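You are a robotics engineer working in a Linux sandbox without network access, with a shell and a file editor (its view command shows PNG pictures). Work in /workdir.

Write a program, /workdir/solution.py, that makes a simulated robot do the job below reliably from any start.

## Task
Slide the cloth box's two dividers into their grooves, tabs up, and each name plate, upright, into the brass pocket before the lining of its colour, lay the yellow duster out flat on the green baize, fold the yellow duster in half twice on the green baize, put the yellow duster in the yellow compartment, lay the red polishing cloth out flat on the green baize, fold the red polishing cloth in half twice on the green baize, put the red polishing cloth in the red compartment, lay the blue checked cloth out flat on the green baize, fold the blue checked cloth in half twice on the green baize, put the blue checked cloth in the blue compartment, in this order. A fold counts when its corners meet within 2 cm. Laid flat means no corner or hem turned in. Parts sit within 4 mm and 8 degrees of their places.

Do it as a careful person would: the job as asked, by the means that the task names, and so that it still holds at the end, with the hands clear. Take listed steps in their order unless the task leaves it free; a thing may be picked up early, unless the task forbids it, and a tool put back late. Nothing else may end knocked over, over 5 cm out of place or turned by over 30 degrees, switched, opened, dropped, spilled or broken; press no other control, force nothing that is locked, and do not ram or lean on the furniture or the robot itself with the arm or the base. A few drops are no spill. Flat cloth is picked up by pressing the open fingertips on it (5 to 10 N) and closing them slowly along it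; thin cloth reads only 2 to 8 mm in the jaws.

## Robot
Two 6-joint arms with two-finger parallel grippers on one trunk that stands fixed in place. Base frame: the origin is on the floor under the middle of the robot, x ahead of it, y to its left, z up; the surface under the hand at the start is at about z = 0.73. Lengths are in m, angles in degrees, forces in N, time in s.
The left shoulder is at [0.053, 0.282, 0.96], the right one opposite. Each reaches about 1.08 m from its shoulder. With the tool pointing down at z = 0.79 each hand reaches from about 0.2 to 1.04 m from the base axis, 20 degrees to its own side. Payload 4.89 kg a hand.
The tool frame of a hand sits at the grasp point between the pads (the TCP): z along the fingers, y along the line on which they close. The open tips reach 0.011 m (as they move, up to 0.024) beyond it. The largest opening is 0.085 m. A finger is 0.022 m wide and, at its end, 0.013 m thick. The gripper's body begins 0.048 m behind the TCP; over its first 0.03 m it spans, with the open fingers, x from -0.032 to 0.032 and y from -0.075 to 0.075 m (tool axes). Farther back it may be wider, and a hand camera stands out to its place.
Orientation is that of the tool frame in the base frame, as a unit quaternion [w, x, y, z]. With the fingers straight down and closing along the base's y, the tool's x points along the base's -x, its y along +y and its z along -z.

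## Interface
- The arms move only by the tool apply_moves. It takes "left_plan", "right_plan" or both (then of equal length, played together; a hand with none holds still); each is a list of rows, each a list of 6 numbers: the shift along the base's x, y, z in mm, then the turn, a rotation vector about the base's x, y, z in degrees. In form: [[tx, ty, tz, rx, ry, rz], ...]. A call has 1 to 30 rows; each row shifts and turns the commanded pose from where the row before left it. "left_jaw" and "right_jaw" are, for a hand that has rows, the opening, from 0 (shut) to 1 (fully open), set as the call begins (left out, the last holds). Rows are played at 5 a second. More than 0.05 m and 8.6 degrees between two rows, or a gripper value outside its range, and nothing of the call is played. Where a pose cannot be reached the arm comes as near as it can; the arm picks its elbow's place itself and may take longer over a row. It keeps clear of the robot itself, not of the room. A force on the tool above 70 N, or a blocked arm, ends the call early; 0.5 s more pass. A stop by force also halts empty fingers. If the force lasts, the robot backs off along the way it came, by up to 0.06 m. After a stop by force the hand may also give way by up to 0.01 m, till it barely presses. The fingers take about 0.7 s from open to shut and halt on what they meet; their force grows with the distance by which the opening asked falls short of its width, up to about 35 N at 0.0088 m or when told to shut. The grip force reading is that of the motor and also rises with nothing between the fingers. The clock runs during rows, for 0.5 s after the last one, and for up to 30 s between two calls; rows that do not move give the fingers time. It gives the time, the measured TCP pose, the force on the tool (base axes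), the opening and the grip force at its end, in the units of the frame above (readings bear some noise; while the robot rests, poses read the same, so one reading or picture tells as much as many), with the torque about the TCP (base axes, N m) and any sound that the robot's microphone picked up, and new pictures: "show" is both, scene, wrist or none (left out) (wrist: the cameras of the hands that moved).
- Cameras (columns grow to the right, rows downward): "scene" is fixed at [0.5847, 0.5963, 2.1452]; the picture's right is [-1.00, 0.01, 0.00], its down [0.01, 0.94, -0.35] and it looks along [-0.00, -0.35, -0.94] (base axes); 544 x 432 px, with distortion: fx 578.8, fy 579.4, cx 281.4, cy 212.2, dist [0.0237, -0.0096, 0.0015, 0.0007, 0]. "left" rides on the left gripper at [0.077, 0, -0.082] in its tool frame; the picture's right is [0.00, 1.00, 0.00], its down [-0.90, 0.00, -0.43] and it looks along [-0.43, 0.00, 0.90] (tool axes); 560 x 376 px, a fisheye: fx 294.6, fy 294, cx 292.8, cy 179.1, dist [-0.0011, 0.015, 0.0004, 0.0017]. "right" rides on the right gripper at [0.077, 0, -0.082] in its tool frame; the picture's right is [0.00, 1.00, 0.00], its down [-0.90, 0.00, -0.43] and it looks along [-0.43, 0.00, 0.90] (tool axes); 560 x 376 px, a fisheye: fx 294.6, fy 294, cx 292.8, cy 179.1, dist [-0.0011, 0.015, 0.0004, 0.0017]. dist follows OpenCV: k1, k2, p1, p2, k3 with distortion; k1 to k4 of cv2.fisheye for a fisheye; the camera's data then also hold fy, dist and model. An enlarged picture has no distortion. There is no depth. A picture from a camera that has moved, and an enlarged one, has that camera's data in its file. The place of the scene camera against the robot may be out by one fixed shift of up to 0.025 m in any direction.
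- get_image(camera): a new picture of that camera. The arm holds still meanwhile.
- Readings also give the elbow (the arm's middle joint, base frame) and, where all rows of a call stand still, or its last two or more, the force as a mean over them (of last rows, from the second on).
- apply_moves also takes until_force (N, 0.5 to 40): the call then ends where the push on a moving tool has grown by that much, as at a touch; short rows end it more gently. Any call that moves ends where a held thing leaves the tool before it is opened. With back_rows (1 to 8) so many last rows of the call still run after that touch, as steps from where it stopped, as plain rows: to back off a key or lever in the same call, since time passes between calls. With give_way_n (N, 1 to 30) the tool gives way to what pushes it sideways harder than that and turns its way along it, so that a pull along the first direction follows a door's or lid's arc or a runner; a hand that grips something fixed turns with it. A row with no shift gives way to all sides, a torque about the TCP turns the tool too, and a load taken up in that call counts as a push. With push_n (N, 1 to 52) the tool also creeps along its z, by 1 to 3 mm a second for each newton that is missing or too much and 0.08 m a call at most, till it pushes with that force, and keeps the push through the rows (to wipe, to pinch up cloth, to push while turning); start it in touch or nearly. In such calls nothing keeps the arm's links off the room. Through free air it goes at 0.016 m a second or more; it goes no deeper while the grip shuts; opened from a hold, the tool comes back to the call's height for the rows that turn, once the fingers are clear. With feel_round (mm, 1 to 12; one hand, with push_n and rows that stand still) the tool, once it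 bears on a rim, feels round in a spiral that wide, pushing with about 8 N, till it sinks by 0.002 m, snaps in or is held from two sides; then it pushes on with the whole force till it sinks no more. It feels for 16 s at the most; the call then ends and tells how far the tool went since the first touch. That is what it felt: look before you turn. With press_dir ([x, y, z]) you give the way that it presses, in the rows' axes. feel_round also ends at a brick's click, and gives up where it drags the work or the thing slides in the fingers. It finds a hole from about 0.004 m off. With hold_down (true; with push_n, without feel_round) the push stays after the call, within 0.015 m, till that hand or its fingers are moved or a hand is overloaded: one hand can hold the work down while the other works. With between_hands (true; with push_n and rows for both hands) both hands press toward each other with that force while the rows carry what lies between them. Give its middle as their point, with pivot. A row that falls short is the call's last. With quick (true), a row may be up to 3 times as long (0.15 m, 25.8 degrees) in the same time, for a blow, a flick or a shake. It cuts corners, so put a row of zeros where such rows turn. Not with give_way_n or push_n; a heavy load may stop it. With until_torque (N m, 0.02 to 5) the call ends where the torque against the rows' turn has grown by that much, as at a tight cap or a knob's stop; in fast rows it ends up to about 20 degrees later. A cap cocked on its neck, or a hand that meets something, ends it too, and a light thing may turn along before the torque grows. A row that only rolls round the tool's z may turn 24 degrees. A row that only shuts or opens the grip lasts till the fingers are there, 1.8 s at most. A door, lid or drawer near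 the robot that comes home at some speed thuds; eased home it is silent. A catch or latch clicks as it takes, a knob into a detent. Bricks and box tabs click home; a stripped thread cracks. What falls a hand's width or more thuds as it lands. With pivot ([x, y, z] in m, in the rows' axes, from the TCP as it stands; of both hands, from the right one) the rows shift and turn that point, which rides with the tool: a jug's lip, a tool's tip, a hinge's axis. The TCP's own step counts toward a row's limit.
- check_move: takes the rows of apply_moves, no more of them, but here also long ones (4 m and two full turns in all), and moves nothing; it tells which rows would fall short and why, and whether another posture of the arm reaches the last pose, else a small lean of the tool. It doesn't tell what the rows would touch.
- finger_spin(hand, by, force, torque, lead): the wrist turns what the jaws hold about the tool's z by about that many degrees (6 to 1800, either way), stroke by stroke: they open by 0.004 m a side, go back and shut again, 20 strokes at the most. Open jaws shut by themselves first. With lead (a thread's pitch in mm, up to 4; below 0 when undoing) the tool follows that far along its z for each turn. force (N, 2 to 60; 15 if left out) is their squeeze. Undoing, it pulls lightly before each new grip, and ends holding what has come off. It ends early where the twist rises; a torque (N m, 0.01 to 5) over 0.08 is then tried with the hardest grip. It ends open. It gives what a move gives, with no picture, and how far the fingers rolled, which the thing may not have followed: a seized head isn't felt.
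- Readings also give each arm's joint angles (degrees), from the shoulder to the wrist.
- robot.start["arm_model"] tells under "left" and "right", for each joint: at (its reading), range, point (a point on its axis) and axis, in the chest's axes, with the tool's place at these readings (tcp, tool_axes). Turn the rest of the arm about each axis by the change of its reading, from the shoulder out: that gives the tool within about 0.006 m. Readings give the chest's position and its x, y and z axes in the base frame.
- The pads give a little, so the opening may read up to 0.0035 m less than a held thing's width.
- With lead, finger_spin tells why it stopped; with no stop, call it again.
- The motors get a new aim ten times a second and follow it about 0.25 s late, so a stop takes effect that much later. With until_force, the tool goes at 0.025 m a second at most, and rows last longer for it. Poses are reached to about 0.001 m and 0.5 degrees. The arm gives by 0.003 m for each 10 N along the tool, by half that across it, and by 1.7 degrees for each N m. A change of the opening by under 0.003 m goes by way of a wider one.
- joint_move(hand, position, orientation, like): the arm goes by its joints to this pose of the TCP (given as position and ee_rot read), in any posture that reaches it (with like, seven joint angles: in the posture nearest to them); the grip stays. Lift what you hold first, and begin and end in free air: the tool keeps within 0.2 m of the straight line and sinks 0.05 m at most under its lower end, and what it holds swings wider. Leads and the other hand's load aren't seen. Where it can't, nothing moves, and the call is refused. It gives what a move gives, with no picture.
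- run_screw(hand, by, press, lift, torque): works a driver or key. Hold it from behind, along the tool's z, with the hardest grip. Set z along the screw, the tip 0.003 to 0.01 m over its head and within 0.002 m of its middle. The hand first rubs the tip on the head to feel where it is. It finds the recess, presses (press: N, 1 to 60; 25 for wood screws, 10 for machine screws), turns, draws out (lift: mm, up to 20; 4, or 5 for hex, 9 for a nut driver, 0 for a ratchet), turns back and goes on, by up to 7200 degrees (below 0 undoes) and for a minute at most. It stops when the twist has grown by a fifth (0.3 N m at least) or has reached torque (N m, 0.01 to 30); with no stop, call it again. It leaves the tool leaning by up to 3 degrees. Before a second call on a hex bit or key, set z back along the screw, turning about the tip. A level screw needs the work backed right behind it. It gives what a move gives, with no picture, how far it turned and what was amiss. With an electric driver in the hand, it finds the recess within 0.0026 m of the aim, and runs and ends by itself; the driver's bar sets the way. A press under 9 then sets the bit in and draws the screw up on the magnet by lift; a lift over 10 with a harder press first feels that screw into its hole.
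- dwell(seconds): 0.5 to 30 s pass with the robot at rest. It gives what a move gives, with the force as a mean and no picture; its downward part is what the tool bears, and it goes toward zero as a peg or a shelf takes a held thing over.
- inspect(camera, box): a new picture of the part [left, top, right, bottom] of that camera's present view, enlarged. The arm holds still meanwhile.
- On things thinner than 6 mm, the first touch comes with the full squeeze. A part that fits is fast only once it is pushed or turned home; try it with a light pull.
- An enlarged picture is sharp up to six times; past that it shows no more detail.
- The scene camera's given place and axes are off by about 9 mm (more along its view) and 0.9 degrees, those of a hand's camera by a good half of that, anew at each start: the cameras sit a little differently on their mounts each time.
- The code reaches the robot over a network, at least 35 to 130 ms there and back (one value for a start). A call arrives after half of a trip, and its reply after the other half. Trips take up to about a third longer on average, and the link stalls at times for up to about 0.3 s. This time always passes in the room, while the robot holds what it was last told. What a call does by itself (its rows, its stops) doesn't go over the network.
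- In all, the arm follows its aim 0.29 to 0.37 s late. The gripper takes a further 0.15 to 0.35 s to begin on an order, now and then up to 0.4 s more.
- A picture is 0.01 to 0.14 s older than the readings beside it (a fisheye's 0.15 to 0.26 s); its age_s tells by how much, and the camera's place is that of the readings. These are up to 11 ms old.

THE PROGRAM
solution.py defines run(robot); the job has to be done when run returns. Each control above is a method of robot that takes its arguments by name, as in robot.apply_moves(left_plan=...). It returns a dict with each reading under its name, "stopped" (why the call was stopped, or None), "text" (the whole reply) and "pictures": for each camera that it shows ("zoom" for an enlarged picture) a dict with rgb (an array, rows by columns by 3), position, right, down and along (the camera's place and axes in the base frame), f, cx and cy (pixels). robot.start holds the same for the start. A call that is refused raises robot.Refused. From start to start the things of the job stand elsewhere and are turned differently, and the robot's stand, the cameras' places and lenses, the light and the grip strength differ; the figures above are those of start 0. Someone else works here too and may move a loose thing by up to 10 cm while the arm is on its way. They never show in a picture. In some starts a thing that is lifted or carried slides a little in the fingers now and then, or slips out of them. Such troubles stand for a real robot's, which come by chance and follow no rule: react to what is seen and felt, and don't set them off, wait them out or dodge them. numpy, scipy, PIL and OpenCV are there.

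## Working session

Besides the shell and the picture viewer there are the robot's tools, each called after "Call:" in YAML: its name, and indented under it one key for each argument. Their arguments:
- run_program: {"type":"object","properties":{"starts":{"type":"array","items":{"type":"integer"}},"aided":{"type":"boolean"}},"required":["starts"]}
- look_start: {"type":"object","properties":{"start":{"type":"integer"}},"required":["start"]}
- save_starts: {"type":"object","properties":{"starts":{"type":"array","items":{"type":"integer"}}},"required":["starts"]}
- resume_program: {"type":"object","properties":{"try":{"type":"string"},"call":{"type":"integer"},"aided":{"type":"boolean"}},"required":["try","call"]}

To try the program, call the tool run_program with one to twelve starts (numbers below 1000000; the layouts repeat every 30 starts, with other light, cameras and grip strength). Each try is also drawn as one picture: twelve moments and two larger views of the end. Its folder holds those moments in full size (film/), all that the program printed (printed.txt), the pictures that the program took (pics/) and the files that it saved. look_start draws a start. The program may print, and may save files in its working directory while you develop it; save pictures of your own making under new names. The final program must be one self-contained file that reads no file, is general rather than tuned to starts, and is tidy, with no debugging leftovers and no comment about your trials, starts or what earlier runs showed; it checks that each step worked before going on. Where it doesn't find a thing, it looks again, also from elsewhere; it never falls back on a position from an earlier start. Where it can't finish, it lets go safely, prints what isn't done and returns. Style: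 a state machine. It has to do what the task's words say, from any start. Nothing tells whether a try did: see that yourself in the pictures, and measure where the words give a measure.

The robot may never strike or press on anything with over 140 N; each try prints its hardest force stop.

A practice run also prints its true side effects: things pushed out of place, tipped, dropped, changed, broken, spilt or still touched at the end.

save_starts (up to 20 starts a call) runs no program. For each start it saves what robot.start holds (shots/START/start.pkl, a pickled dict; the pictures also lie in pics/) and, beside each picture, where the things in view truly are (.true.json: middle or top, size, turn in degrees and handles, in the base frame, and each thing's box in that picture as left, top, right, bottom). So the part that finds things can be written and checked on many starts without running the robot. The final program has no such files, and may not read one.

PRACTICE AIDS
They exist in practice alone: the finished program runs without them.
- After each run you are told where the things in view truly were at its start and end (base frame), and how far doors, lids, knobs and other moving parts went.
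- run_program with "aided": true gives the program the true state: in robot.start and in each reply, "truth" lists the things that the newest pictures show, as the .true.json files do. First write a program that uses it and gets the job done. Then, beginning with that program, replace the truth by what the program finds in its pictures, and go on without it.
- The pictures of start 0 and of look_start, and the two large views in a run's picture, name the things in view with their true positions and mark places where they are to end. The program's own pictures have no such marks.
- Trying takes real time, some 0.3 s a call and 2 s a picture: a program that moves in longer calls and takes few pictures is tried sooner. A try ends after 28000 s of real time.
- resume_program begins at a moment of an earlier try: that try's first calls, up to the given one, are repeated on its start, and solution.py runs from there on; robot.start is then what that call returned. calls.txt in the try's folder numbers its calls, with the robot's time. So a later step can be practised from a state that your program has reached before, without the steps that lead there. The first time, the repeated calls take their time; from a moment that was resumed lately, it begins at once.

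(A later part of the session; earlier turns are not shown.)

```bash
cd /workdir && cat src/c_table.py src/e_outline.py src/f_pair.py
```

```text
# ---------------------------------------------------------------- the table

BAIZE_HALF = (0.1525, 0.175)
TABLE_HALF_WIDTH = 0.52
TABLE_DEPTH = 0.54
NOMINAL_LEVEL = 0.73


def green_middle(views):
    """The middle of the baize as these views show it, or None."""
    plan = Plan((0.1, -1.0), (1.2, 1.0), NOMINAL_LEVEL, 0.004)
    green = sum(coloured(view.colours(plan.points), "green") for view in views) > 0
    rows, columns = np.nonzero(biggest_patch(morph(green, cv2.MORPH_OPEN, 5)))
    if len(rows) * plan.cell ** 2 < 0.04:
        return None
    low = plan.place([np.percentile(columns, 0.5), np.percentile(rows, 0.5)])
    high = plan.place([np.percentile(columns, 99.5), np.percentile(rows, 99.5)])
    if np.any(np.abs(high - low - 2 * np.array(BAIZE_HALF)) > 0.06):
        return None
    return (low + high) / 2


def calibrate(views, middle, level, level_sigma):
    """Fit the baize's place and the hand cameras' mounts to the baize's edges."""
    def edges(n):
        return [(a, b, between("green", "pale")) for a, b in sides(Pose.flat(*n[:4])(rectangle(*BAIZE_HALF)))]

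    def cameras(n, view):
        return view.given.nudged(n[4:10] if view.camera == "left" else n[10:16])

    n, support = fit_edges(views, edges, [*middle[:2], level, 0] + [0] * 12,
                           [0.03, 0.03, level_sigma, 3] + [4, 4, 4, 0.5, 0.5, 0.5] * 2,
                           [0.03, 0.01, 0.003, 0.001], cameras)
    dbg("calibration", n, support)  #DBG
    if np.sort(support)[1] < 60:
        raise Trouble("too little of the baize's edge was seen")
    return Pose.flat(*n[:4]), {"left": n[4:10], "right": n[10:16]}


class Table:
    """Where the baize and the table are, and the places where idle hands wait."""

    def __init__(self, body):
        self.body = body
        self.middle = self.level = self.near = None

    def at(self, x, y, height=0.0):
        """A point given from the middle of the baize."""
        return np.array([self.middle[0] + x, self.middle[1] + y, self.level + height])

    def waiting_pose(self, hand):
        spot = self.at(-0.04, 0.36 * SIDE[hand], 0.25)
        spot[:2] = self.body.arms[hand].base[:2] + unit(spot[:2] - self.body.arms[hand].base[:2]) * np.clip(
            np.linalg.norm(spot[:2] - self.body.arms[hand].base[:2]), 0.4, 0.75)
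        return self.body.stance(hand, spot)

    def send(self, goals, jaws=None, rest=0):
        """Bring empty hands to these poses over the top of things; None sends a hand to wait."""
        body = self.body
        goals = {hand: goal or self.waiting_pose(hand) for hand, goal in goals.items()}
        paths = {}
        for hand, goal in goals.items():
            here = body.pose(hand)
            paths[hand] = [self.raised(hand, here), self.raised(hand, goal), goal]
        keep = [k for k in range(2) if any(
            np.linalg.norm(path[k].p - (path[2] if k else body.pose(hand)).p) > 0.005 for hand, path in paths.items())]
        body.hurry({hand: [path[k] for k in keep + [2]] for hand, path in paths.items()}, jaws=jaws, rest=rest)

    def raised(self, hand, pose):
        return Pose(at(pose.p, max(pose.p[2], self.level + 0.125)), pose.r)

    def find_baize(self):
        body = self.body
        views = [View(camera, picture) for camera, picture in body.robot.start["pictures"].items()]
        middle = green_middle(views)
        for sideways in (0.12, 0.12, -0.2):
            if middle is not None:
                break
            body.shift({hand: [0, sideways * SIDE[hand], 0] for hand in HANDS})
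            views += [body.look(camera) for camera in HANDS + ("scene",)]
            middle = green_middle(views[-3:])
            middle = green_middle(views) if middle is None else middle
        if middle is None:
            raise Trouble("the green baize was not found")
        self.middle, self.level = middle, NOMINAL_LEVEL

    def survey(self):
        """Find the baize, calibrate both hand cameras on it, and feel the table's height."""
        body = self.body
        self.find_baize()
        views = []
        for hand in HANDS:
            goals = {OTHER[hand]: None}
            for yaw, distance, lean in ((70, 0.30, 0), (0, 0.27, 14), (-70, 0.30, 0), (0, 0.37, 0)):
                goals[hand] = body.viewpoint(hand, self.at(0, 0), distance, yaw * SIDE[hand], 17, lean)
                if len(goals) == 2:
                    self.send({OTHER[hand]: None})
                self.send({hand: goals[hand]}, rest=2)
                views.append(body.look(hand))
                goals = {}
        baize, _ = calibrate(views, self.middle, self.level, 0.02)
        self.middle, self.level = baize.p[:2], baize.p[2]
        hand = "right" if body.reaches("right", Pose(self.at(0, -0.1, 0.1), pointing())) else "left"
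        self.level = self.feel_level(hand)
        baize, mounts = calibrate(views, self.middle, self.level, 1e-6)
        self.middle = baize.p[:2]
        body.mounts.update(mounts)
        self.near = self.find_near_edge(views)
        dbg("table", self.middle, self.level, self.near)  #DBG
        return views

    def feel_level(self, hand):
        body = self.body
        spot = Pose(self.at(0, 0.1 * SIDE[hand], 0.125), pointing())
        self.send({OTHER[hand]: None, hand: spot}, jaws={hand: 0.02})
        body.travel({hand: [Pose(at(spot.p, self.level + tip_reach(0.02) + 0.012), spot.r)]}, step=0.03)
        if body.shift({hand: -0.024 * UP}, step=0.003, until_force=3):
            raise Trouble("the table was not felt where it was seen")
        body.stay([hand], 3)
        level = body.pose(hand).p[2] - tip_reach(0.02)
        dbg("touch", level, body.force(hand))  #DBG
        body.shift({hand: 0.1 * UP}, jaws={hand: WIDEST})
        return level

    def find_near_edge(self, views):
        def edges(n):
            return [(at((n[0], self.middle[1] + 0.17), self.level), at((n[0], self.middle[1] - 0.17), self.level),
                     lambda a, b: coloured(a, "pale") & (a.sum(-1) > 1.1 * b.sum(-1)))]

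        guess = self.middle[0] - BAIZE_HALF[0] - 0.017
        n, _ = fit_edges(views, edges, [guess], [0.01], [0.008, 0.002])
        return n[0]

    def free(self, plan, views):
        """The cells of a plan that no obstacle stands on."""
        mask = np.ones(plan.shape, bool)
        for blocks in self.body.obstacles.values():
            for place, half in blocks:
                mask &= ~plan.region(place(rectangle(*half[:2] + 0.002)))
        return mask
# ---------------------------------------------------------------- a cloth's outline

Corner = namedtuple("Corner", "tip legs angle blunt")


class Outline:
    """The outline of the cloth of one colour on the table, counter-clockwise."""

    def __init__(self, views, colour, plan, allowed=None):
        seen = np.array([view.sees(plan.points) for view in views])
        colours = np.array([view.colours(plan.points) for view in views])
        cloth = np.array([morph(coloured(c, colour), cv2.MORPH_CLOSE, 7 if colour == "blue" else 3) for c in colours])
        mask = np.all(cloth | ~seen, axis=0) & seen.any(axis=0)
        if allowed is not None:
            mask &= allowed
        self.plan = plan
        self.mask = biggest_patch(morph(mask, cv2.MORPH_OPEN, 3))
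        self.picture = (colours * seen[..., None]).sum(0) / np.maximum(seen.sum(0), 1)[..., None]  #DBG
        contours, _ = cv2.findContours(self.mask.astype(np.uint8), cv2.RETR_EXTERNAL, cv2.CHAIN_APPROX_NONE)
        if not contours:
            raise Trouble(f"nothing {colour} was seen where it was looked for")
        self.points = plan.place(contours[0][:, 0])
        x, y = self.points.T
        area = np.sum(x * np.roll(y, -1) - y * np.roll(x, -1)) / 2
        self.points, self.area = self.points[::1 if area > 0 else -1], abs(area)
        self.mask = plan.region(self.points)
        rows, columns = np.nonzero(self.mask)
        self.middle = plan.place([columns.mean(), rows.mean()])
        unseen = ~seen.any(axis=0)
        unseen[[0, -1]] = unseen[:, [0, -1]] = True
        self.cut_off = np.sum(morph(unseen, cv2.MORPH_DILATE, 5) & self.mask) * plan.cell > 0.03
        self.corners = self.find_corners() if self.area > 0.002 else []

    def covers(self, points):
        return sample(self.mask.astype(np.float32), self.plan.pixel(points)) > 0.5

    def gap(self, point):
        return np.linalg.norm(self.points - point, axis=1).min()

    def leg(self, index, sense):
        """The straight stretch that leaves the outline's point: a point of it, its way and its length."""
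        run = np.roll(self.points, -index, axis=0)
        run = np.vstack([run[:1], run[:0:-1]]) if sense < 0 else run
        first = int(0.008 / self.plan.cell)
        last = first + 4
        while last < len(run) // 2:
            chord = run[last] - run[first]
            if np.abs((run[first:last] - run[first]) @ across(unit(chord))).max() > 0.002 + 0.02 * np.linalg.norm(chord):
                break
            last += 2
        part = run[first:min(last - 3, first + int(0.07 / self.plan.cell))]
        way = np.linalg.svd(part - part.mean(0))[2][0]
        return part.mean(0), way * np.sign(way @ (run[last] - run[0])), np.linalg.norm(run[last - 2] - run[0])

    def find_corners(self):
        """The outline's convex bends, each with the two straight legs that meet in it."""
        arm = int(0.02 / self.plan.cell)
        before = self.points - np.roll(self.points, arm, axis=0)
        after = np.roll(self.points, -arm, axis=0) - self.points
        bend = np.degrees(np.arctan2(before[:, 0] * after[:, 1] - before[:, 1] * after[:, 0], np.sum(before * after, 1)))
        corners = []
        while bend.max() > 40:
            index = int(np.argmax(bend))
            bend[np.arange(index - arm, index + arm + 1) % len(bend)] = 0
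            (p, u, a), (q, v, b) = self.leg(index, 1), self.leg(index, -1)
            angle = np.degrees(np.arccos(np.clip(u @ v, -1, 1)))
            tip = p + u * ((q - p) @ across(v)) / (u @ across(v)) if 50 < angle < 130 else self.points[index]
            corners.append(Corner(tip, ((u, a), (v, b)), angle, self.gap(tip)))
        return corners

    def frame(self):
        """The corners of the smallest rectangle round it: near right, far right, far left, near left."""
        box = cv2.boxPoints(cv2.minAreaRect((self.points * 1000).astype(np.float32))).astype(float) / 1000
        return np.array(sorted(box, key=lambda p: heading(p - box.mean(0))))

    def corner_near(self, point, within=0.035):
        near = [corner for corner in self.corners if np.linalg.norm(corner.tip - point) < within]
        return min(near, key=lambda corner: np.linalg.norm(corner.tip - point), default=None)

    def quadrilateral(self):
        """Its four outermost points, in the order of frame."""
        frame = self.frame()
        return np.array([self.points[np.argmax(self.points @ unit(p - frame.mean(0)))] for p in frame])

    def straying(self, polygon):
        """How far the outline gets from a polygon."""
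        contour = (polygon * 1000).astype(np.float32)
        return max(abs(cv2.pointPolygonTest(contour, tuple(p), True)) for p in self.points[::3] * 1000) / 1000
# ---------------------------------------------------------------- both hands on a cloth

LEANS = sorted(product(range(-30, 50, 10), repeat=2), key=lambda leans: leans[0] ** 2 + leans[1] ** 2)
LOOSE = 0.018
PINCH = 0.044


class Stand(namedtuple("Stand", "x y height angle span tilt", defaults=[0.0])):
    """A place of the two hands side by side, their fingers closing across the line between them.

    x, y is the middle between the fingertips, height their height over the table, angle the
    heading from the right to the left, and tilt how far the fingers point to the pair's front.
    """

    @staticmethod
    def on(left, right, height=0.0):
        return Stand(*(left + right)[:2] / 2, height, 90 + wrap(heading(left - right) - 90),
                     np.linalg.norm((left - right)[:2]))

    @property
    def middle(self):
        return np.array([self.x, self.y])

    @property
    def front(self):
        return toward(self.angle - 90)

    def point(self, hand):
        return self.middle + toward(self.angle) * SIDE[hand] * self.span / 2

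    def moved(self, by=(0.0, 0.0), **changes):
        return self._replace(x=self.x + by[0], y=self.y + by[1], **changes)

    def toward(self, other, share):
        return Stand(*(np.array(self) + share * (np.array(other) - self)))


class Pair:
    """The two hands working together on the table."""

    def __init__(self, body, table):
        self.body, self.table = body, table
        self.leans = (0, 0)
        self.turns = {hand: 0 for hand in HANDS}

    def present(self):
        left, right = (self.body.pose(hand)([0, 0, tip_reach(0)]) for hand in HANDS)
        return Stand.on(left, right, (left[2] + right[2]) / 2 - self.table.level)

    def hand_at(self, hand, stand, lean, opening):
        """A hand's pose at a stand, leaning so far outward; off the table it tilts as need be."""
        inward = stand.angle - (180 if hand == "left" else 0)
        point = at(stand.point(hand), self.table.level + stand.height)
        for more in (0,) if stand.height < 0.002 else (0, 12, -12, 24, -24, 36, -36):
            r = turn(at(-toward(stand.angle), 0) * (stand.tilt + more)) @ pointing(inward + self.turns[hand], lean, inward)
            pose = tips_at(point, r, opening)
            if self.body.reaches(hand, pose) and (stand.height > 0.1 or self.body.room(pose, opening) > 0.004):
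                return pose
        return None

    def plan(self, stands, openings, leans=None, choices=LEANS):
        """The least leans with which both hands can take these stands, and their poses there; or None."""
        known = {}

        def path(hand, lean):
            if (hand, lean) not in known:
                poses = list(takewhile(bool, (self.hand_at(hand, s, lean, w) for s, w in zip(stands, openings))))
                known[hand, lean] = poses if len(poses) == len(stands) else None
            return known[hand, lean]

        for left, right in ([leans] if leans else []) + choices:
            if path("left", left) and path("right", right):
                paths = {"left": path("left", left), "right": path("right", right)}
                if all(self.body.clearance(dict(zip(HANDS, poses))) > 0.003 for poses in zip(*paths.values())):
                    return (left, right), paths
        return None

    def route(self, stands, opening=0.0, start=None, leans=None):
        """The leans and paths that take the hands from start through these stands, or None."""
        marks = []
        for last, stand in zip([start or self.present(), *stands], stands):
            count = int(abs(stand.angle - last.angle) // 30) + 1
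            marks += [last.toward(stand, (k + 1) / count) for k in range(count)]
        planned = self.plan(marks, [opening] * len(marks), leans)
        if planned:
            return planned
        paths = {hand: [] for hand in HANDS}
        for mark in marks:
            planned = self.plan([mark], [opening], leans if mark.height < 0.07 else None)
            if planned is None:
                return None
            for hand in HANDS:
                paths[hand] += planned[1][hand]
        return planned[0], paths

    def move(self, stands, opening=0.0, brisk=False, **how):
        """Go through stands, keeping the present leans where that can be done."""
        route = self.route(stands, opening, leans=self.leans)
        if route is None:
            raise Trouble("the two hands cannot go that way together")
        self.leans, paths = route
        (self.body.hurry if brisk else self.body.travel)(paths, **how)

    def lookout(self):
        return Stand(*self.table.middle, 0.27, 90, 0.19)

    def to_lookout(self):
        """Bring the empty hands over the baize, each camera over its half."""
        here, there = self.present(), self.lookout()
        wide = {hand: WIDEST for hand in HANDS}
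        self.leans, self.turns = None, {hand: 0 for hand in HANDS}
        if here.span < 0.4 and self.route([here.moved(height=max(here.height, 0.11)), there]):
            self.move([here.moved(height=max(here.height, 0.11)), there], brisk=True, jaws=wide, rest=2)
        else:
            self.table.send({hand: path[0] for hand, path in self.plan([there], [0])[1].items()}, jaws=wide, rest=2)

    def pinch(self, stand, opening=PINCH):
        """Pinch at a stand; tells whether both hands hold cloth."""
        self.move([stand.moved(height=0.09)], opening, brisk=True, jaws={hand: opening for hand in HANDS})
        self.move([stand.moved(height=0.02), stand.moved(height=0.0005)], opening, step=0.025)
        self.body.pinch(HANDS)
        return self.holding()

    def holding(self):
        return all(self.body.holds_cloth(hand) for hand in HANDS)

    def stretch(self):
        """Draw the hands apart until the cloth is taut; gives the span at which it is barely so."""
        if self.body.shift({hand: [0, 0.1 * SIDE[hand], 0] for hand in HANDS}, step=0.005, until_force=2):
            raise Trouble("the cloth did not come taut between the hands")
        return self.present().span - 0.006

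    def let_go(self, stand, way):
        """Ease the fingers open, and draw them off so that what they held falls that way."""
        self.body.stay(HANDS, 1, jaw=LOOSE)
        self.move([stand.moved(way * 0.03, height=stand.height + 0.025)], LOOSE, step=0.013)

    def iron(self, stand):
        """Pin the cloth with the rear fingers just behind a stand, and stroke the front ones out over its hem."""
        start = stand.moved(-0.014 * stand.front)
        self.move([start.moved(height=0.035)], jaws={hand: 0 for hand in HANDS}, rest=1)
        self.move([start.moved(height=0.0005)], step=0.015)
        self.body.press(HANDS)
        self.body.sweep({hand: stand.front for hand in HANDS}, 0, 0.034)
        self.body.shift({hand: 0.04 * UP for hand in HANDS})
```

```bash
cd /workdir && cat src/g_cloth.py exp/cl.py
```

```text
# ---------------------------------------------------------------- a cloth

SIDE_LENGTH = 0.27
HEM_INSET = 0.008
END_INSET = 0.016

Hold = namedtuple("Hold", "kind a b inward")


def squareness(corner):
    """How much a bend of the outline looks like one of the cloth's own corners, from 0 to 1."""
    shortest = min(length for _, length in corner.legs)
    return float(np.exp(-((corner.angle - 90) / 16) ** 2 - (corner.blunt / 0.012) ** 2) * min(1, shortest / 0.05))


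def on_hem(kind, a, b, inward):
    """The hold of a hem by its two ends."""
    way = unit(b - a)
    inward = across(way) * np.sign(across(way) @ inward)
    return Hold(kind, a + END_INSET * way + HEM_INSET * inward, b - END_INSET * way + HEM_INSET * inward, inward)


def holds(outline, rng):
    """Ways to take hold of a cloth that is not yet flat, the most promising first."""
    found = []
    for p, q in combinations(outline.corners, 2):
        way, length = unit(q.tip - p.tip), np.linalg.norm(q.tip - p.tip)
        (u, _), (p_in, _) = sorted(p.legs, key=lambda leg: -leg[0] @ way)
        (v, _), (q_in, _) = sorted(q.legs, key=lambda leg: leg[0] @ way)
        straight = min(u @ way, -v @ way) > np.cos(np.radians(18)) and p_in @ q_in > 0
        score = min(squareness(p), squareness(q)) * np.exp(-((length - SIDE_LENGTH + 0.003) / 0.018) ** 2)
        if straight and score > 0.12:
            hold = on_hem("hem", p.tip, q.tip, p_in + q_in)
            found.append((3 + score + 0.3 * hold.inward[0] + rng.uniform(0, 0.15), hold))
    for p, q in sides(outline.quadrilateral()) if outline.area > 0.045 else ():
        ends = [outline.corner_near(point, 0.02) for point in (p, q)]
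        score = sum(squareness(end) for end in ends if end) / 2 + rng.uniform(0, 0.3)
        if 0.21 < np.linalg.norm(q - p) < 0.3:
            found.append((1.3 + score, on_hem("side", p, q, outline.middle - p)))
    for corner in outline.corners:
        score = squareness(corner) * (1 + 3 * np.linalg.norm(corner.tip - outline.middle)) / 1.5
        (u, run), (v, _) = sorted(corner.legs, key=lambda leg: -leg[1])
        if score < 0.25:
            continue
        if run > 0.12:
            hold = on_hem("leg", corner.tip, corner.tip + u * min(run, rng.uniform(0.17, 0.24)), v)
            found.append((1 + score * rng.uniform(0.7, 1.3) + 3 * (min(run, 0.22) - 0.15), hold))
        if run > 0.07:
            near = corner.tip + u * min(run - 0.02, 0.09) + v * 0.012
            far = outline.points[np.argmax(np.linalg.norm(outline.points - near, axis=1))]
            hold = Hold("skew", near, far + 0.018 * unit(outline.middle - far), None)
            found.append((1 + score * rng.uniform(0.7, 1.3), hold))
    for angle in rng.uniform(0, 180, 6):
        reach = outline.points @ toward(angle)
        a, b = (p + 0.018 * unit(outline.middle - p) for p in outline.points[[np.argmin(reach), np.argmax(reach)]])
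        found.append((np.linalg.norm(a - b), Hold("span", a, b, None)))
    return [hold for _, hold in sorted(found, key=lambda entry: -entry[0])]


class Cloth:
    """One cloth, and the moves that lay it out and fold it."""

    def __init__(self, colour, body, table):
        self.colour, self.body, self.table = colour, body, table
        self.pair = Pair(body, table)
        self.rng = np.random.default_rng(0)

    def outline(self, views, low, high, height=0.002):
        plan = Plan(low, high, self.table.level + height, 0.001)
        return Outline(views, self.colour, plan, self.table.free(plan, views))

    def look(self):
        """The cloth's outline on the baize, from both hands."""
        self.pair.to_lookout()
        middle = self.table.middle
        return self.outline([self.body.look(hand) for hand in HANDS], middle - (0.2, 0.25), middle + (0.2, 0.25))

    def ends(self, outline):
        """Places to pinch a heap at, as (point, way into it); those farthest from its middle tend to come first."""
        picks = {int(np.argmax(outline.points @ toward(angle))) for angle in range(0, 360, 20)}
        ends = sorted(outline.points[list(picks)],
                      key=lambda p: -np.linalg.norm(p - outline.middle) * self.rng.uniform(0.85, 1.15))
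        return [(p + 0.022 * unit(outline.middle - p), unit(outline.middle - p)) for p in ends] + [
            (outline.middle, toward(angle)) for angle in (0, 90)]

    def catch(self, outline):
        """Pinch a heap by an end with one hand; gives the hand."""
        body, table = self.body, self.table
        for point, inward in self.ends(outline):
            hand = "left" if point[1] > 0.5 * table.middle[1] else "right"
            out = body.outward(hand, point)
            for yaw in sorted((heading(inward) + 90, heading(inward) - 90), key=lambda a: abs(wrap(a - out))):
                r = body.stance(hand, at(point, table.level + 0.02), yaw).r
                if abs(r[2, 1]) < 0.1 and body.room(tips_at(at(point, table.level), r, PINCH), PINCH) > 0.005:
                    break
            else:
                continue
            dbg_outline("heap", outline, [point])  #DBG
            table.send({OTHER[hand]: None})
            table.send({hand: tips_at(at(point, table.level + 0.1), r, PINCH)}, jaws={hand: PINCH})
            body.travel({hand: [tips_at(at(point, table.level + 0.018), r, PINCH)]}, step=0.03)
            body.shift({hand: -0.025 * UP}, step=0.005, until_force=4)
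            body.pinch([hand])
            body.shift({hand: 0.06 * UP})
            if not body.holds_cloth(hand):
                raise Trouble("the heap was not caught")
            return hand
        raise Trouble("there is no room to take hold of the heap")

    def trail(self, hand):
        """Let the cloth hang from one hand, and trail it across the baize."""
        body, table, side = self.body, self.table, SIDE[hand]
        here = body.pose(hand)
        marks = [table.at(-0.02, 0.19 * side, 0.39), table.at(-0.02, 0.17 * side, 0.3),
                 table.at(-0.02, -0.08 * side, 0.07), table.at(-0.02, -0.15 * side, 0.04)]
        path = [body.stance(hand, at(here.p, table.level + 0.39), body.arms[hand].yaw(here))]
        body.travel({hand: path + [body.stance(hand, mark) for mark in marks]})
        body.stay([hand], 1, jaw=0.02)
        body.shift({hand: [0, -0.03 * side, 0]})
        body.shift({hand: 0.08 * UP})

    def hanging(self, stand):
        slack = max(stand.span - 0.02, 0.09)
        return [stand.moved(height=0.06, span=slack), stand.moved(height=0.2, span=slack),
                Stand(self.table.middle[0] - 0.11, self.table.middle[1], 0.29, 90, slack)]

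    def arrange(self, hold):
        """The stand at which the hands can take a hold and lift the cloth by it, or None."""
        pair = self.pair
        for stand in sorted((Stand.on(hold.a, hold.b), Stand.on(hold.b, hold.a)), key=lambda s: abs(s.angle - 90)):
            planned = abs(stand.angle - 90) < 125 and pair.plan([stand, stand], [PINCH, 0])
            if planned and pair.route([stand.moved(height=0.09), *self.hanging(stand)], start=pair.lookout()):
                pair.leans = planned[0]
                return stand
        return None

    def lay(self, hold, stand):
        """Pinch at a stand, let the cloth hang taut between the hands, and trail it down on the baize."""
        pair, (x, y) = self.pair, self.table.middle
        if not pair.pinch(stand):
            self.body.stay(HANDS, 1, jaw=0.03)
            raise Trouble("the cloth was not caught by both hands")
        *lift, hang = self.hanging(stand)
        pair.move(lift, step=0.05)
        pair.leans = None
        pair.move([hang], step=0.05)
        span = pair.stretch()
        dbg("taut", stand.span, span)  #DBG
        end = Stand(x + (0.112 if hold.kind == "hem" else 0.09), y, 0.01, 90, span)
        while not pair.plan([end, end.moved((0.03, 0), height=0.035)], [0.018] * 2, pair.leans) and end.x > x:
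            end = end.moved((-0.004, 0))
        back = self.table.near - 0.02 if hold.kind == "hem" else x - 0.155
        pair.move([end._replace(x=back, height=0.28), end._replace(x=back, height=0.235),
                   end.moved((-0.065, 0), height=0.04), end], step=0.04)
        pair.let_go(end, np.array([1.0, 0.0]))
        if hold.kind == "hem":
            pair.iron(end)

    def fold(self, a, b, opening, tilt, height, spy, low=None):
        """Pinch both ends of a middle line, let the two halves hang from it, and trail them down together."""
        pair, (x, y) = self.pair, self.table.middle
        a, b = a + END_INSET * unit(b - a), b + END_INSET * unit(a - b)
        options = []
        for stand, sense in product((Stand.on(a, b), Stand.on(b, a)), (1, -1)):
            k = int(np.linalg.norm(stand.point("left") - b) > 0.01)
            choices = [leans for leans in LEANS if not low or leans[k] == low]
            planned = abs(stand.angle - 90) < 125 and pair.plan([stand, stand], [opening, 0], None, choices)
            way = np.array([sense, 0.0])
            end = Stand(x + 0.05 * sense, y, height, 90, stand.span, -tilt * sense)
            trail = [end.moved(-way * back, height=up, tilt=end.tilt * share)
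                     for back, up, share in ((0.155, 0.135, 0), (0.11, 0.1, 0.3), (0.04, 0.035, 0.8), (0, height, 1))]
            laid = planned and pair.plan(trail + [end._replace(height=0)], [0, 0, 0, 0, 0.018])
            if laid and pair.route([stand.moved(height=0.135), trail[0]], start=stand.moved(height=0.09)):
                cost = np.abs(planned[0]).sum() + np.abs(laid[0]).sum() / 2 + abs(stand.angle - 90) / 10 - sense
                options.append((cost, planned[0], laid[0], stand, trail, sense))
        if not options:
            raise Trouble("the fold is out of the hands' reach")
        _, pair.leans, leans, stand, trail, sense = min(options)
        dbg("fold stand", np.array(stand), pair.leans, leans, sense)  #DBG
        if not pair.pinch(stand, opening):
            self.body.stay(HANDS, 1, jaw=0.03)
            raise Trouble("the cloth was not caught by both hands")
        pair.move([stand.moved(height=0.04)], step=0.02, rest=1)
        spy("low")
        pair.move([stand.moved(height=0.135)], step=0.025)
        pair.leans = leans
        pair.move(trail[:1], step=0.03, rest=1)
        spy("top")
        pair.move(trail[1:], step=0.02)
        spy("land")
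        pair.let_go(trail[-1], np.array([sense, 0.0]))
        return sense, min(HANDS, key=lambda hand: np.linalg.norm(stand.point(hand) - a))
def truth_of(colour):
    for t in _S.get('truth') or []:
        if t['name'].startswith(colour) and ('cloth' in t['name'] or 'duster' in t['name']): return {k:v for k,v in t.items() if k not in ('name','box')}
def true_obstacles(body,table):
    from lay import truth
    T=truth(start_number()%30); c=np.array(T['yellow compartment']['top']); box=Pose.flat(c[0],c[1],table.level,T['cloth box']['yaw'])
    B=lambda P,x,y,hx,hy,h:(P*Pose([x,y,0]),np.array([hx,hy,h]))
    O=body.obstacles
    O['box']=[B(box,0,0,0.269,0.0955,0.05)]+[B(box,x,-0.1,0.0435,0.0095,0.026) for x in (-0.176,0,0.176)]+[B(box,x,-0.0965,0.035,0.008,0.07) for x in (-0.176,0,0.176)]
    for k in ('slotted block','plate block'):
        if k in T:
            t=T[k]; O[k]=[B(Pose.flat(*t['centre'][:2],table.level,t['yaw']),0,0,t['size'][0]/2,t['size'][1]/2,0.07)]
    return box,T
def find(cloth):
    body,table,colour=cloth.body,cloth.table,cloth.colour
    h='right' if colour=='blue' else 'left'
    c=table.at(*{'yellow':(-0.04,0.36),'red':(0.23,0.36),'blue':(0,-0.28)}[colour]); views=[]
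    for k,d in enumerate((0.07,-0.07)):
        table.send({OTHER[h]:None,h:body.viewpoint(h,c,0.36,0,14).shifted([0,d,0])},rest=2,jaws={h:WIDEST}); views.append(body.look(h))
    plan=Plan(c[:2]-0.18,c[:2]+0.18,table.level+0.008,0.001)
    ok=table.free(plan,views)
    if colour=='yellow': ok&=plan.points[...,0]<table.middle[0]+0.13
    return Outline(views,colour,plan,ok)
def state(o,colour,name):
    q=o.quadrilateral(); sd=np.array([np.linalg.norm(a-b) for a,b in sides(q)]); cs=[o.corner_near(p,0.02) for p in q]
    dbg(name,colour,'area',round(o.area,4),'sides',sd,'stray',round(o.straying(q),4),[c and (round(c.angle),round(c.blunt*1000)) for c in cs],truth_of(colour))
    return q,sd,cs
def flat(o,colour):
    q,sd,cs=state(o,colour,'state')
    return sd.min()>0.255 and o.straying(q)<0.013 and o.area>0.07
def closeups(cloth,pts,name):
    body,table=cloth.body,cloth.table
    body.shift({h:0.03*UP for h in HANDS}); ims=[]
    for h in HANDS:
        v=body.look(h)
        p=min(pts,key=lambda p:np.linalg.norm(p-body.pose(h).p[:2])); c=v.project(at(p,table.level+0.004))
        z=body.look(h,[max(c[0]-75,0),max(c[1]-75,0),min(c[0]+75,559),min(c[1]+75,375)])
        plan=Plan(p-0.04,p+0.04,table.level+0.004,0.0004); im=np.ascontiguousarray(z.colours(plan.points))
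        cv2.circle(im,tuple(int(x) for x in plan.pixel(p)),2,(255,0,255),-1); ims.append(im[::-1,::-1])
    dbg_image(name,np.vstack(ims))
def own2(body,name):
    ims=[body.look(h,[293-75,179-15,293+75,179+105]).rgb for h in HANDS]
    dbg_image(name,np.vstack([cv2.resize(i,(250,200),interpolation=cv2.INTER_AREA) for i in ims]))
def recover(cloth):
    body,table,pair=cloth.body,cloth.table,cloth.pair
    held=[h for h in HANDS if 0.0006<body.opening(h)<0.009]
    high=pair.present().height>0.05
    if len(held)==1 and high:
        h=held[0]; table.send({OTHER[h]:None}); cloth.trail(h)
    elif held and high:
        pair.move([Stand(*table.middle,0.04,90,0.2)]); body.stay(HANDS,1,jaw=0.04)
    else:
        body.stay(HANDS,1,jaw=0.03); body.shift({h:0.08*UP for h in HANDS})
def flatten(cloth,tries=9):
    colour=cloth.colour
    for n in range(4):
        try: cloth.trail(cloth.catch(find(cloth))); break
        except Trouble as e: dbg('trouble',e)
    for n in range(tries):
        o=cloth.look()
        if flat(o,colour):
            dbg_outline(colour,o,[],'flat'); dbg('FLAT after',n); return o
        stand=None
        if o.area>0.021:
            for hold in holds(o,cloth.rng):
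                stand=cloth.arrange(hold)
                if stand is not None: break
        try:
            if stand is None:
                dbg('hold one'); cloth.trail(cloth.catch(o))
            else:
                dbg_outline(colour,o,[hold.a,hold.b],hold.kind); dbg('hold',hold.kind,np.array(stand),'flip',None if hold.inward is None else bool(hold.inward@stand.front>0))
                cloth.lay(hold,stand)
        except Trouble as e:
            dbg('trouble',e); recover(cloth)
    raise Trouble('not flat')
def clear_away(cloth):
    """put the cloth out of the way (experiments only)"""
    body,table=cloth.body,cloth.table
    for k in range(4):
        try: h=cloth.catch(cloth.look()); break
        except Trouble as e: dbg('trouble',e)
    c=table.at(0.26,0.1*SIDE[h]-0.06)
    body.travel({h:[body.stance(h,at(body.pose(h).p,table.level+0.33),body.arms[h].yaw(body.pose(h))),body.stance(h,at(c,table.level+0.33)),body.stance(h,at(c,table.level+0.11))]})
    body.stay([h],1,jaw=0.04); body.shift({h:0.08*UP})
def close(cloth,name):
    body,table=cloth.body,cloth.table; pair=cloth.pair
    body.shift({h:0.06*UP for h in HANDS}); pair.turns={h:0 for h in HANDS}; pair.leans=None
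    body.hurry(pair.plan([Stand(*table.middle,0.13,90,0.2)],[WIDEST])[1],jaws={h:WIDEST for h in HANDS},rest=2); ims=[]
    plan=Plan(table.middle-(0.11,0.16),table.middle+(0.11,0.16),table.level+0.004,0.0006)
    a,b=[body.look(h).colours(plan.points) for h in HANDS]; n=a.shape[1]//2
    dbg_image(name,np.hstack([b[:,:n],a[:,n:]])[::-1,::-1])
BITE=0.032; GAP=0.012; W=BITE+GAP
def carry(cloth,box,edge,inward,bite,land):
    body,table=cloth.body,cloth.table; w=bite+0.012; point=edge+inward*(bite-w/2)
    comp=box*Pose([{'yellow':0,'red':-0.176,'blue':0.176}[cloth.colour],0,0]); way=comp.r[:2,1]; g=comp.p[:2]
    marks=[(-0.075,0.22),(-0.075,0.125),(-0.035,0.098),(0.015,0.045),(0.036,0.016)]
    best=None
    for h in HANDS:
        for off in (90,-90):
            try:
                r=turn(at(-across(inward),0)*4)@body.stance(h,at(point,table.level+0.02),heading(inward)+off).r
                yaw=heading(-way)+off
                r2=body.stance(h,at(g+way*0.06,table.level+0.04),yaw).r
                path=[tips_at(at(g+way*a,table.level+z),r2,0) for a,z in marks]
                path=[p if body.reaches(h,p) else body.stance(h,p.p,yaw) for p in path]
            except Trouble: continue
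            cost=3*np.linalg.norm(swing_and_twist(r)[0])+np.linalg.norm(swing_and_twist(r2)[0])+abs(body.arms[h].yaw(path[0])-body.arms[h].yaw(Pose(at(point,0.75),r)))/20+abs(wrap(yaw-body.outward(h,g)))/30
            if best is None or cost<best[0]: best=(cost,h,r,path)
    _,h,r,path=best; dbg('carry',h,swing_and_twist(path[-1].r))
    table.send({OTHER[h]:None}); table.send({h:tips_at(at(point,table.level+0.1),r,w)},jaws={h:w})
    body.travel({h:[tips_at(at(point,table.level+z),r,w) for z in (0.025,0.001)]},step=0.025); body.press([h]); body.sweep({h:-inward},w,0)
    point=edge+inward*bite
    body.travel({h:[tips_at(at(point+inward*a,table.level+z),r,0) for a,z in ((0.02,0.05),(0.07,0.13),(0.08,0.22))]},step=0.03); dbg('carry grip',body.opening(h))
    try: dbg_image('pk_hang',cv2.resize(zoom_at(body,OTHER[h],body.pose(h).p-0.09*UP,0.11).rgb,(420,300),interpolation=cv2.INTER_AREA))
    except Exception as e: dbg('nozoom',e)
    body.travel({h:path[:1]},step=0.035,rest=1); body.travel({h:path[1:]},step=0.02)
    body.stay([h],1,jaw=0.018); body.shift({h:at(way*0.012,0.025)},step=0.012); body.shift({h:0.08*UP})
    table.send({h:body.viewpoint(h,comp.p,0.24,0,18)},jaws={h:WIDEST},rest=2)
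    v=body.look(h); dbg('carried',truth_of(cloth.colour)); plan_image(v,table,'box',(),(0.11,0.11),comp.p)
def middle_of(o,u):
    mid=o.quadrilateral().mean(0); on=o.points[np.abs((o.points-mid)@across(u))<0.012]; d=(on-mid)@u
    return mid+u*np.median(d[d>0]),mid+u*np.median(d[d<0])
```

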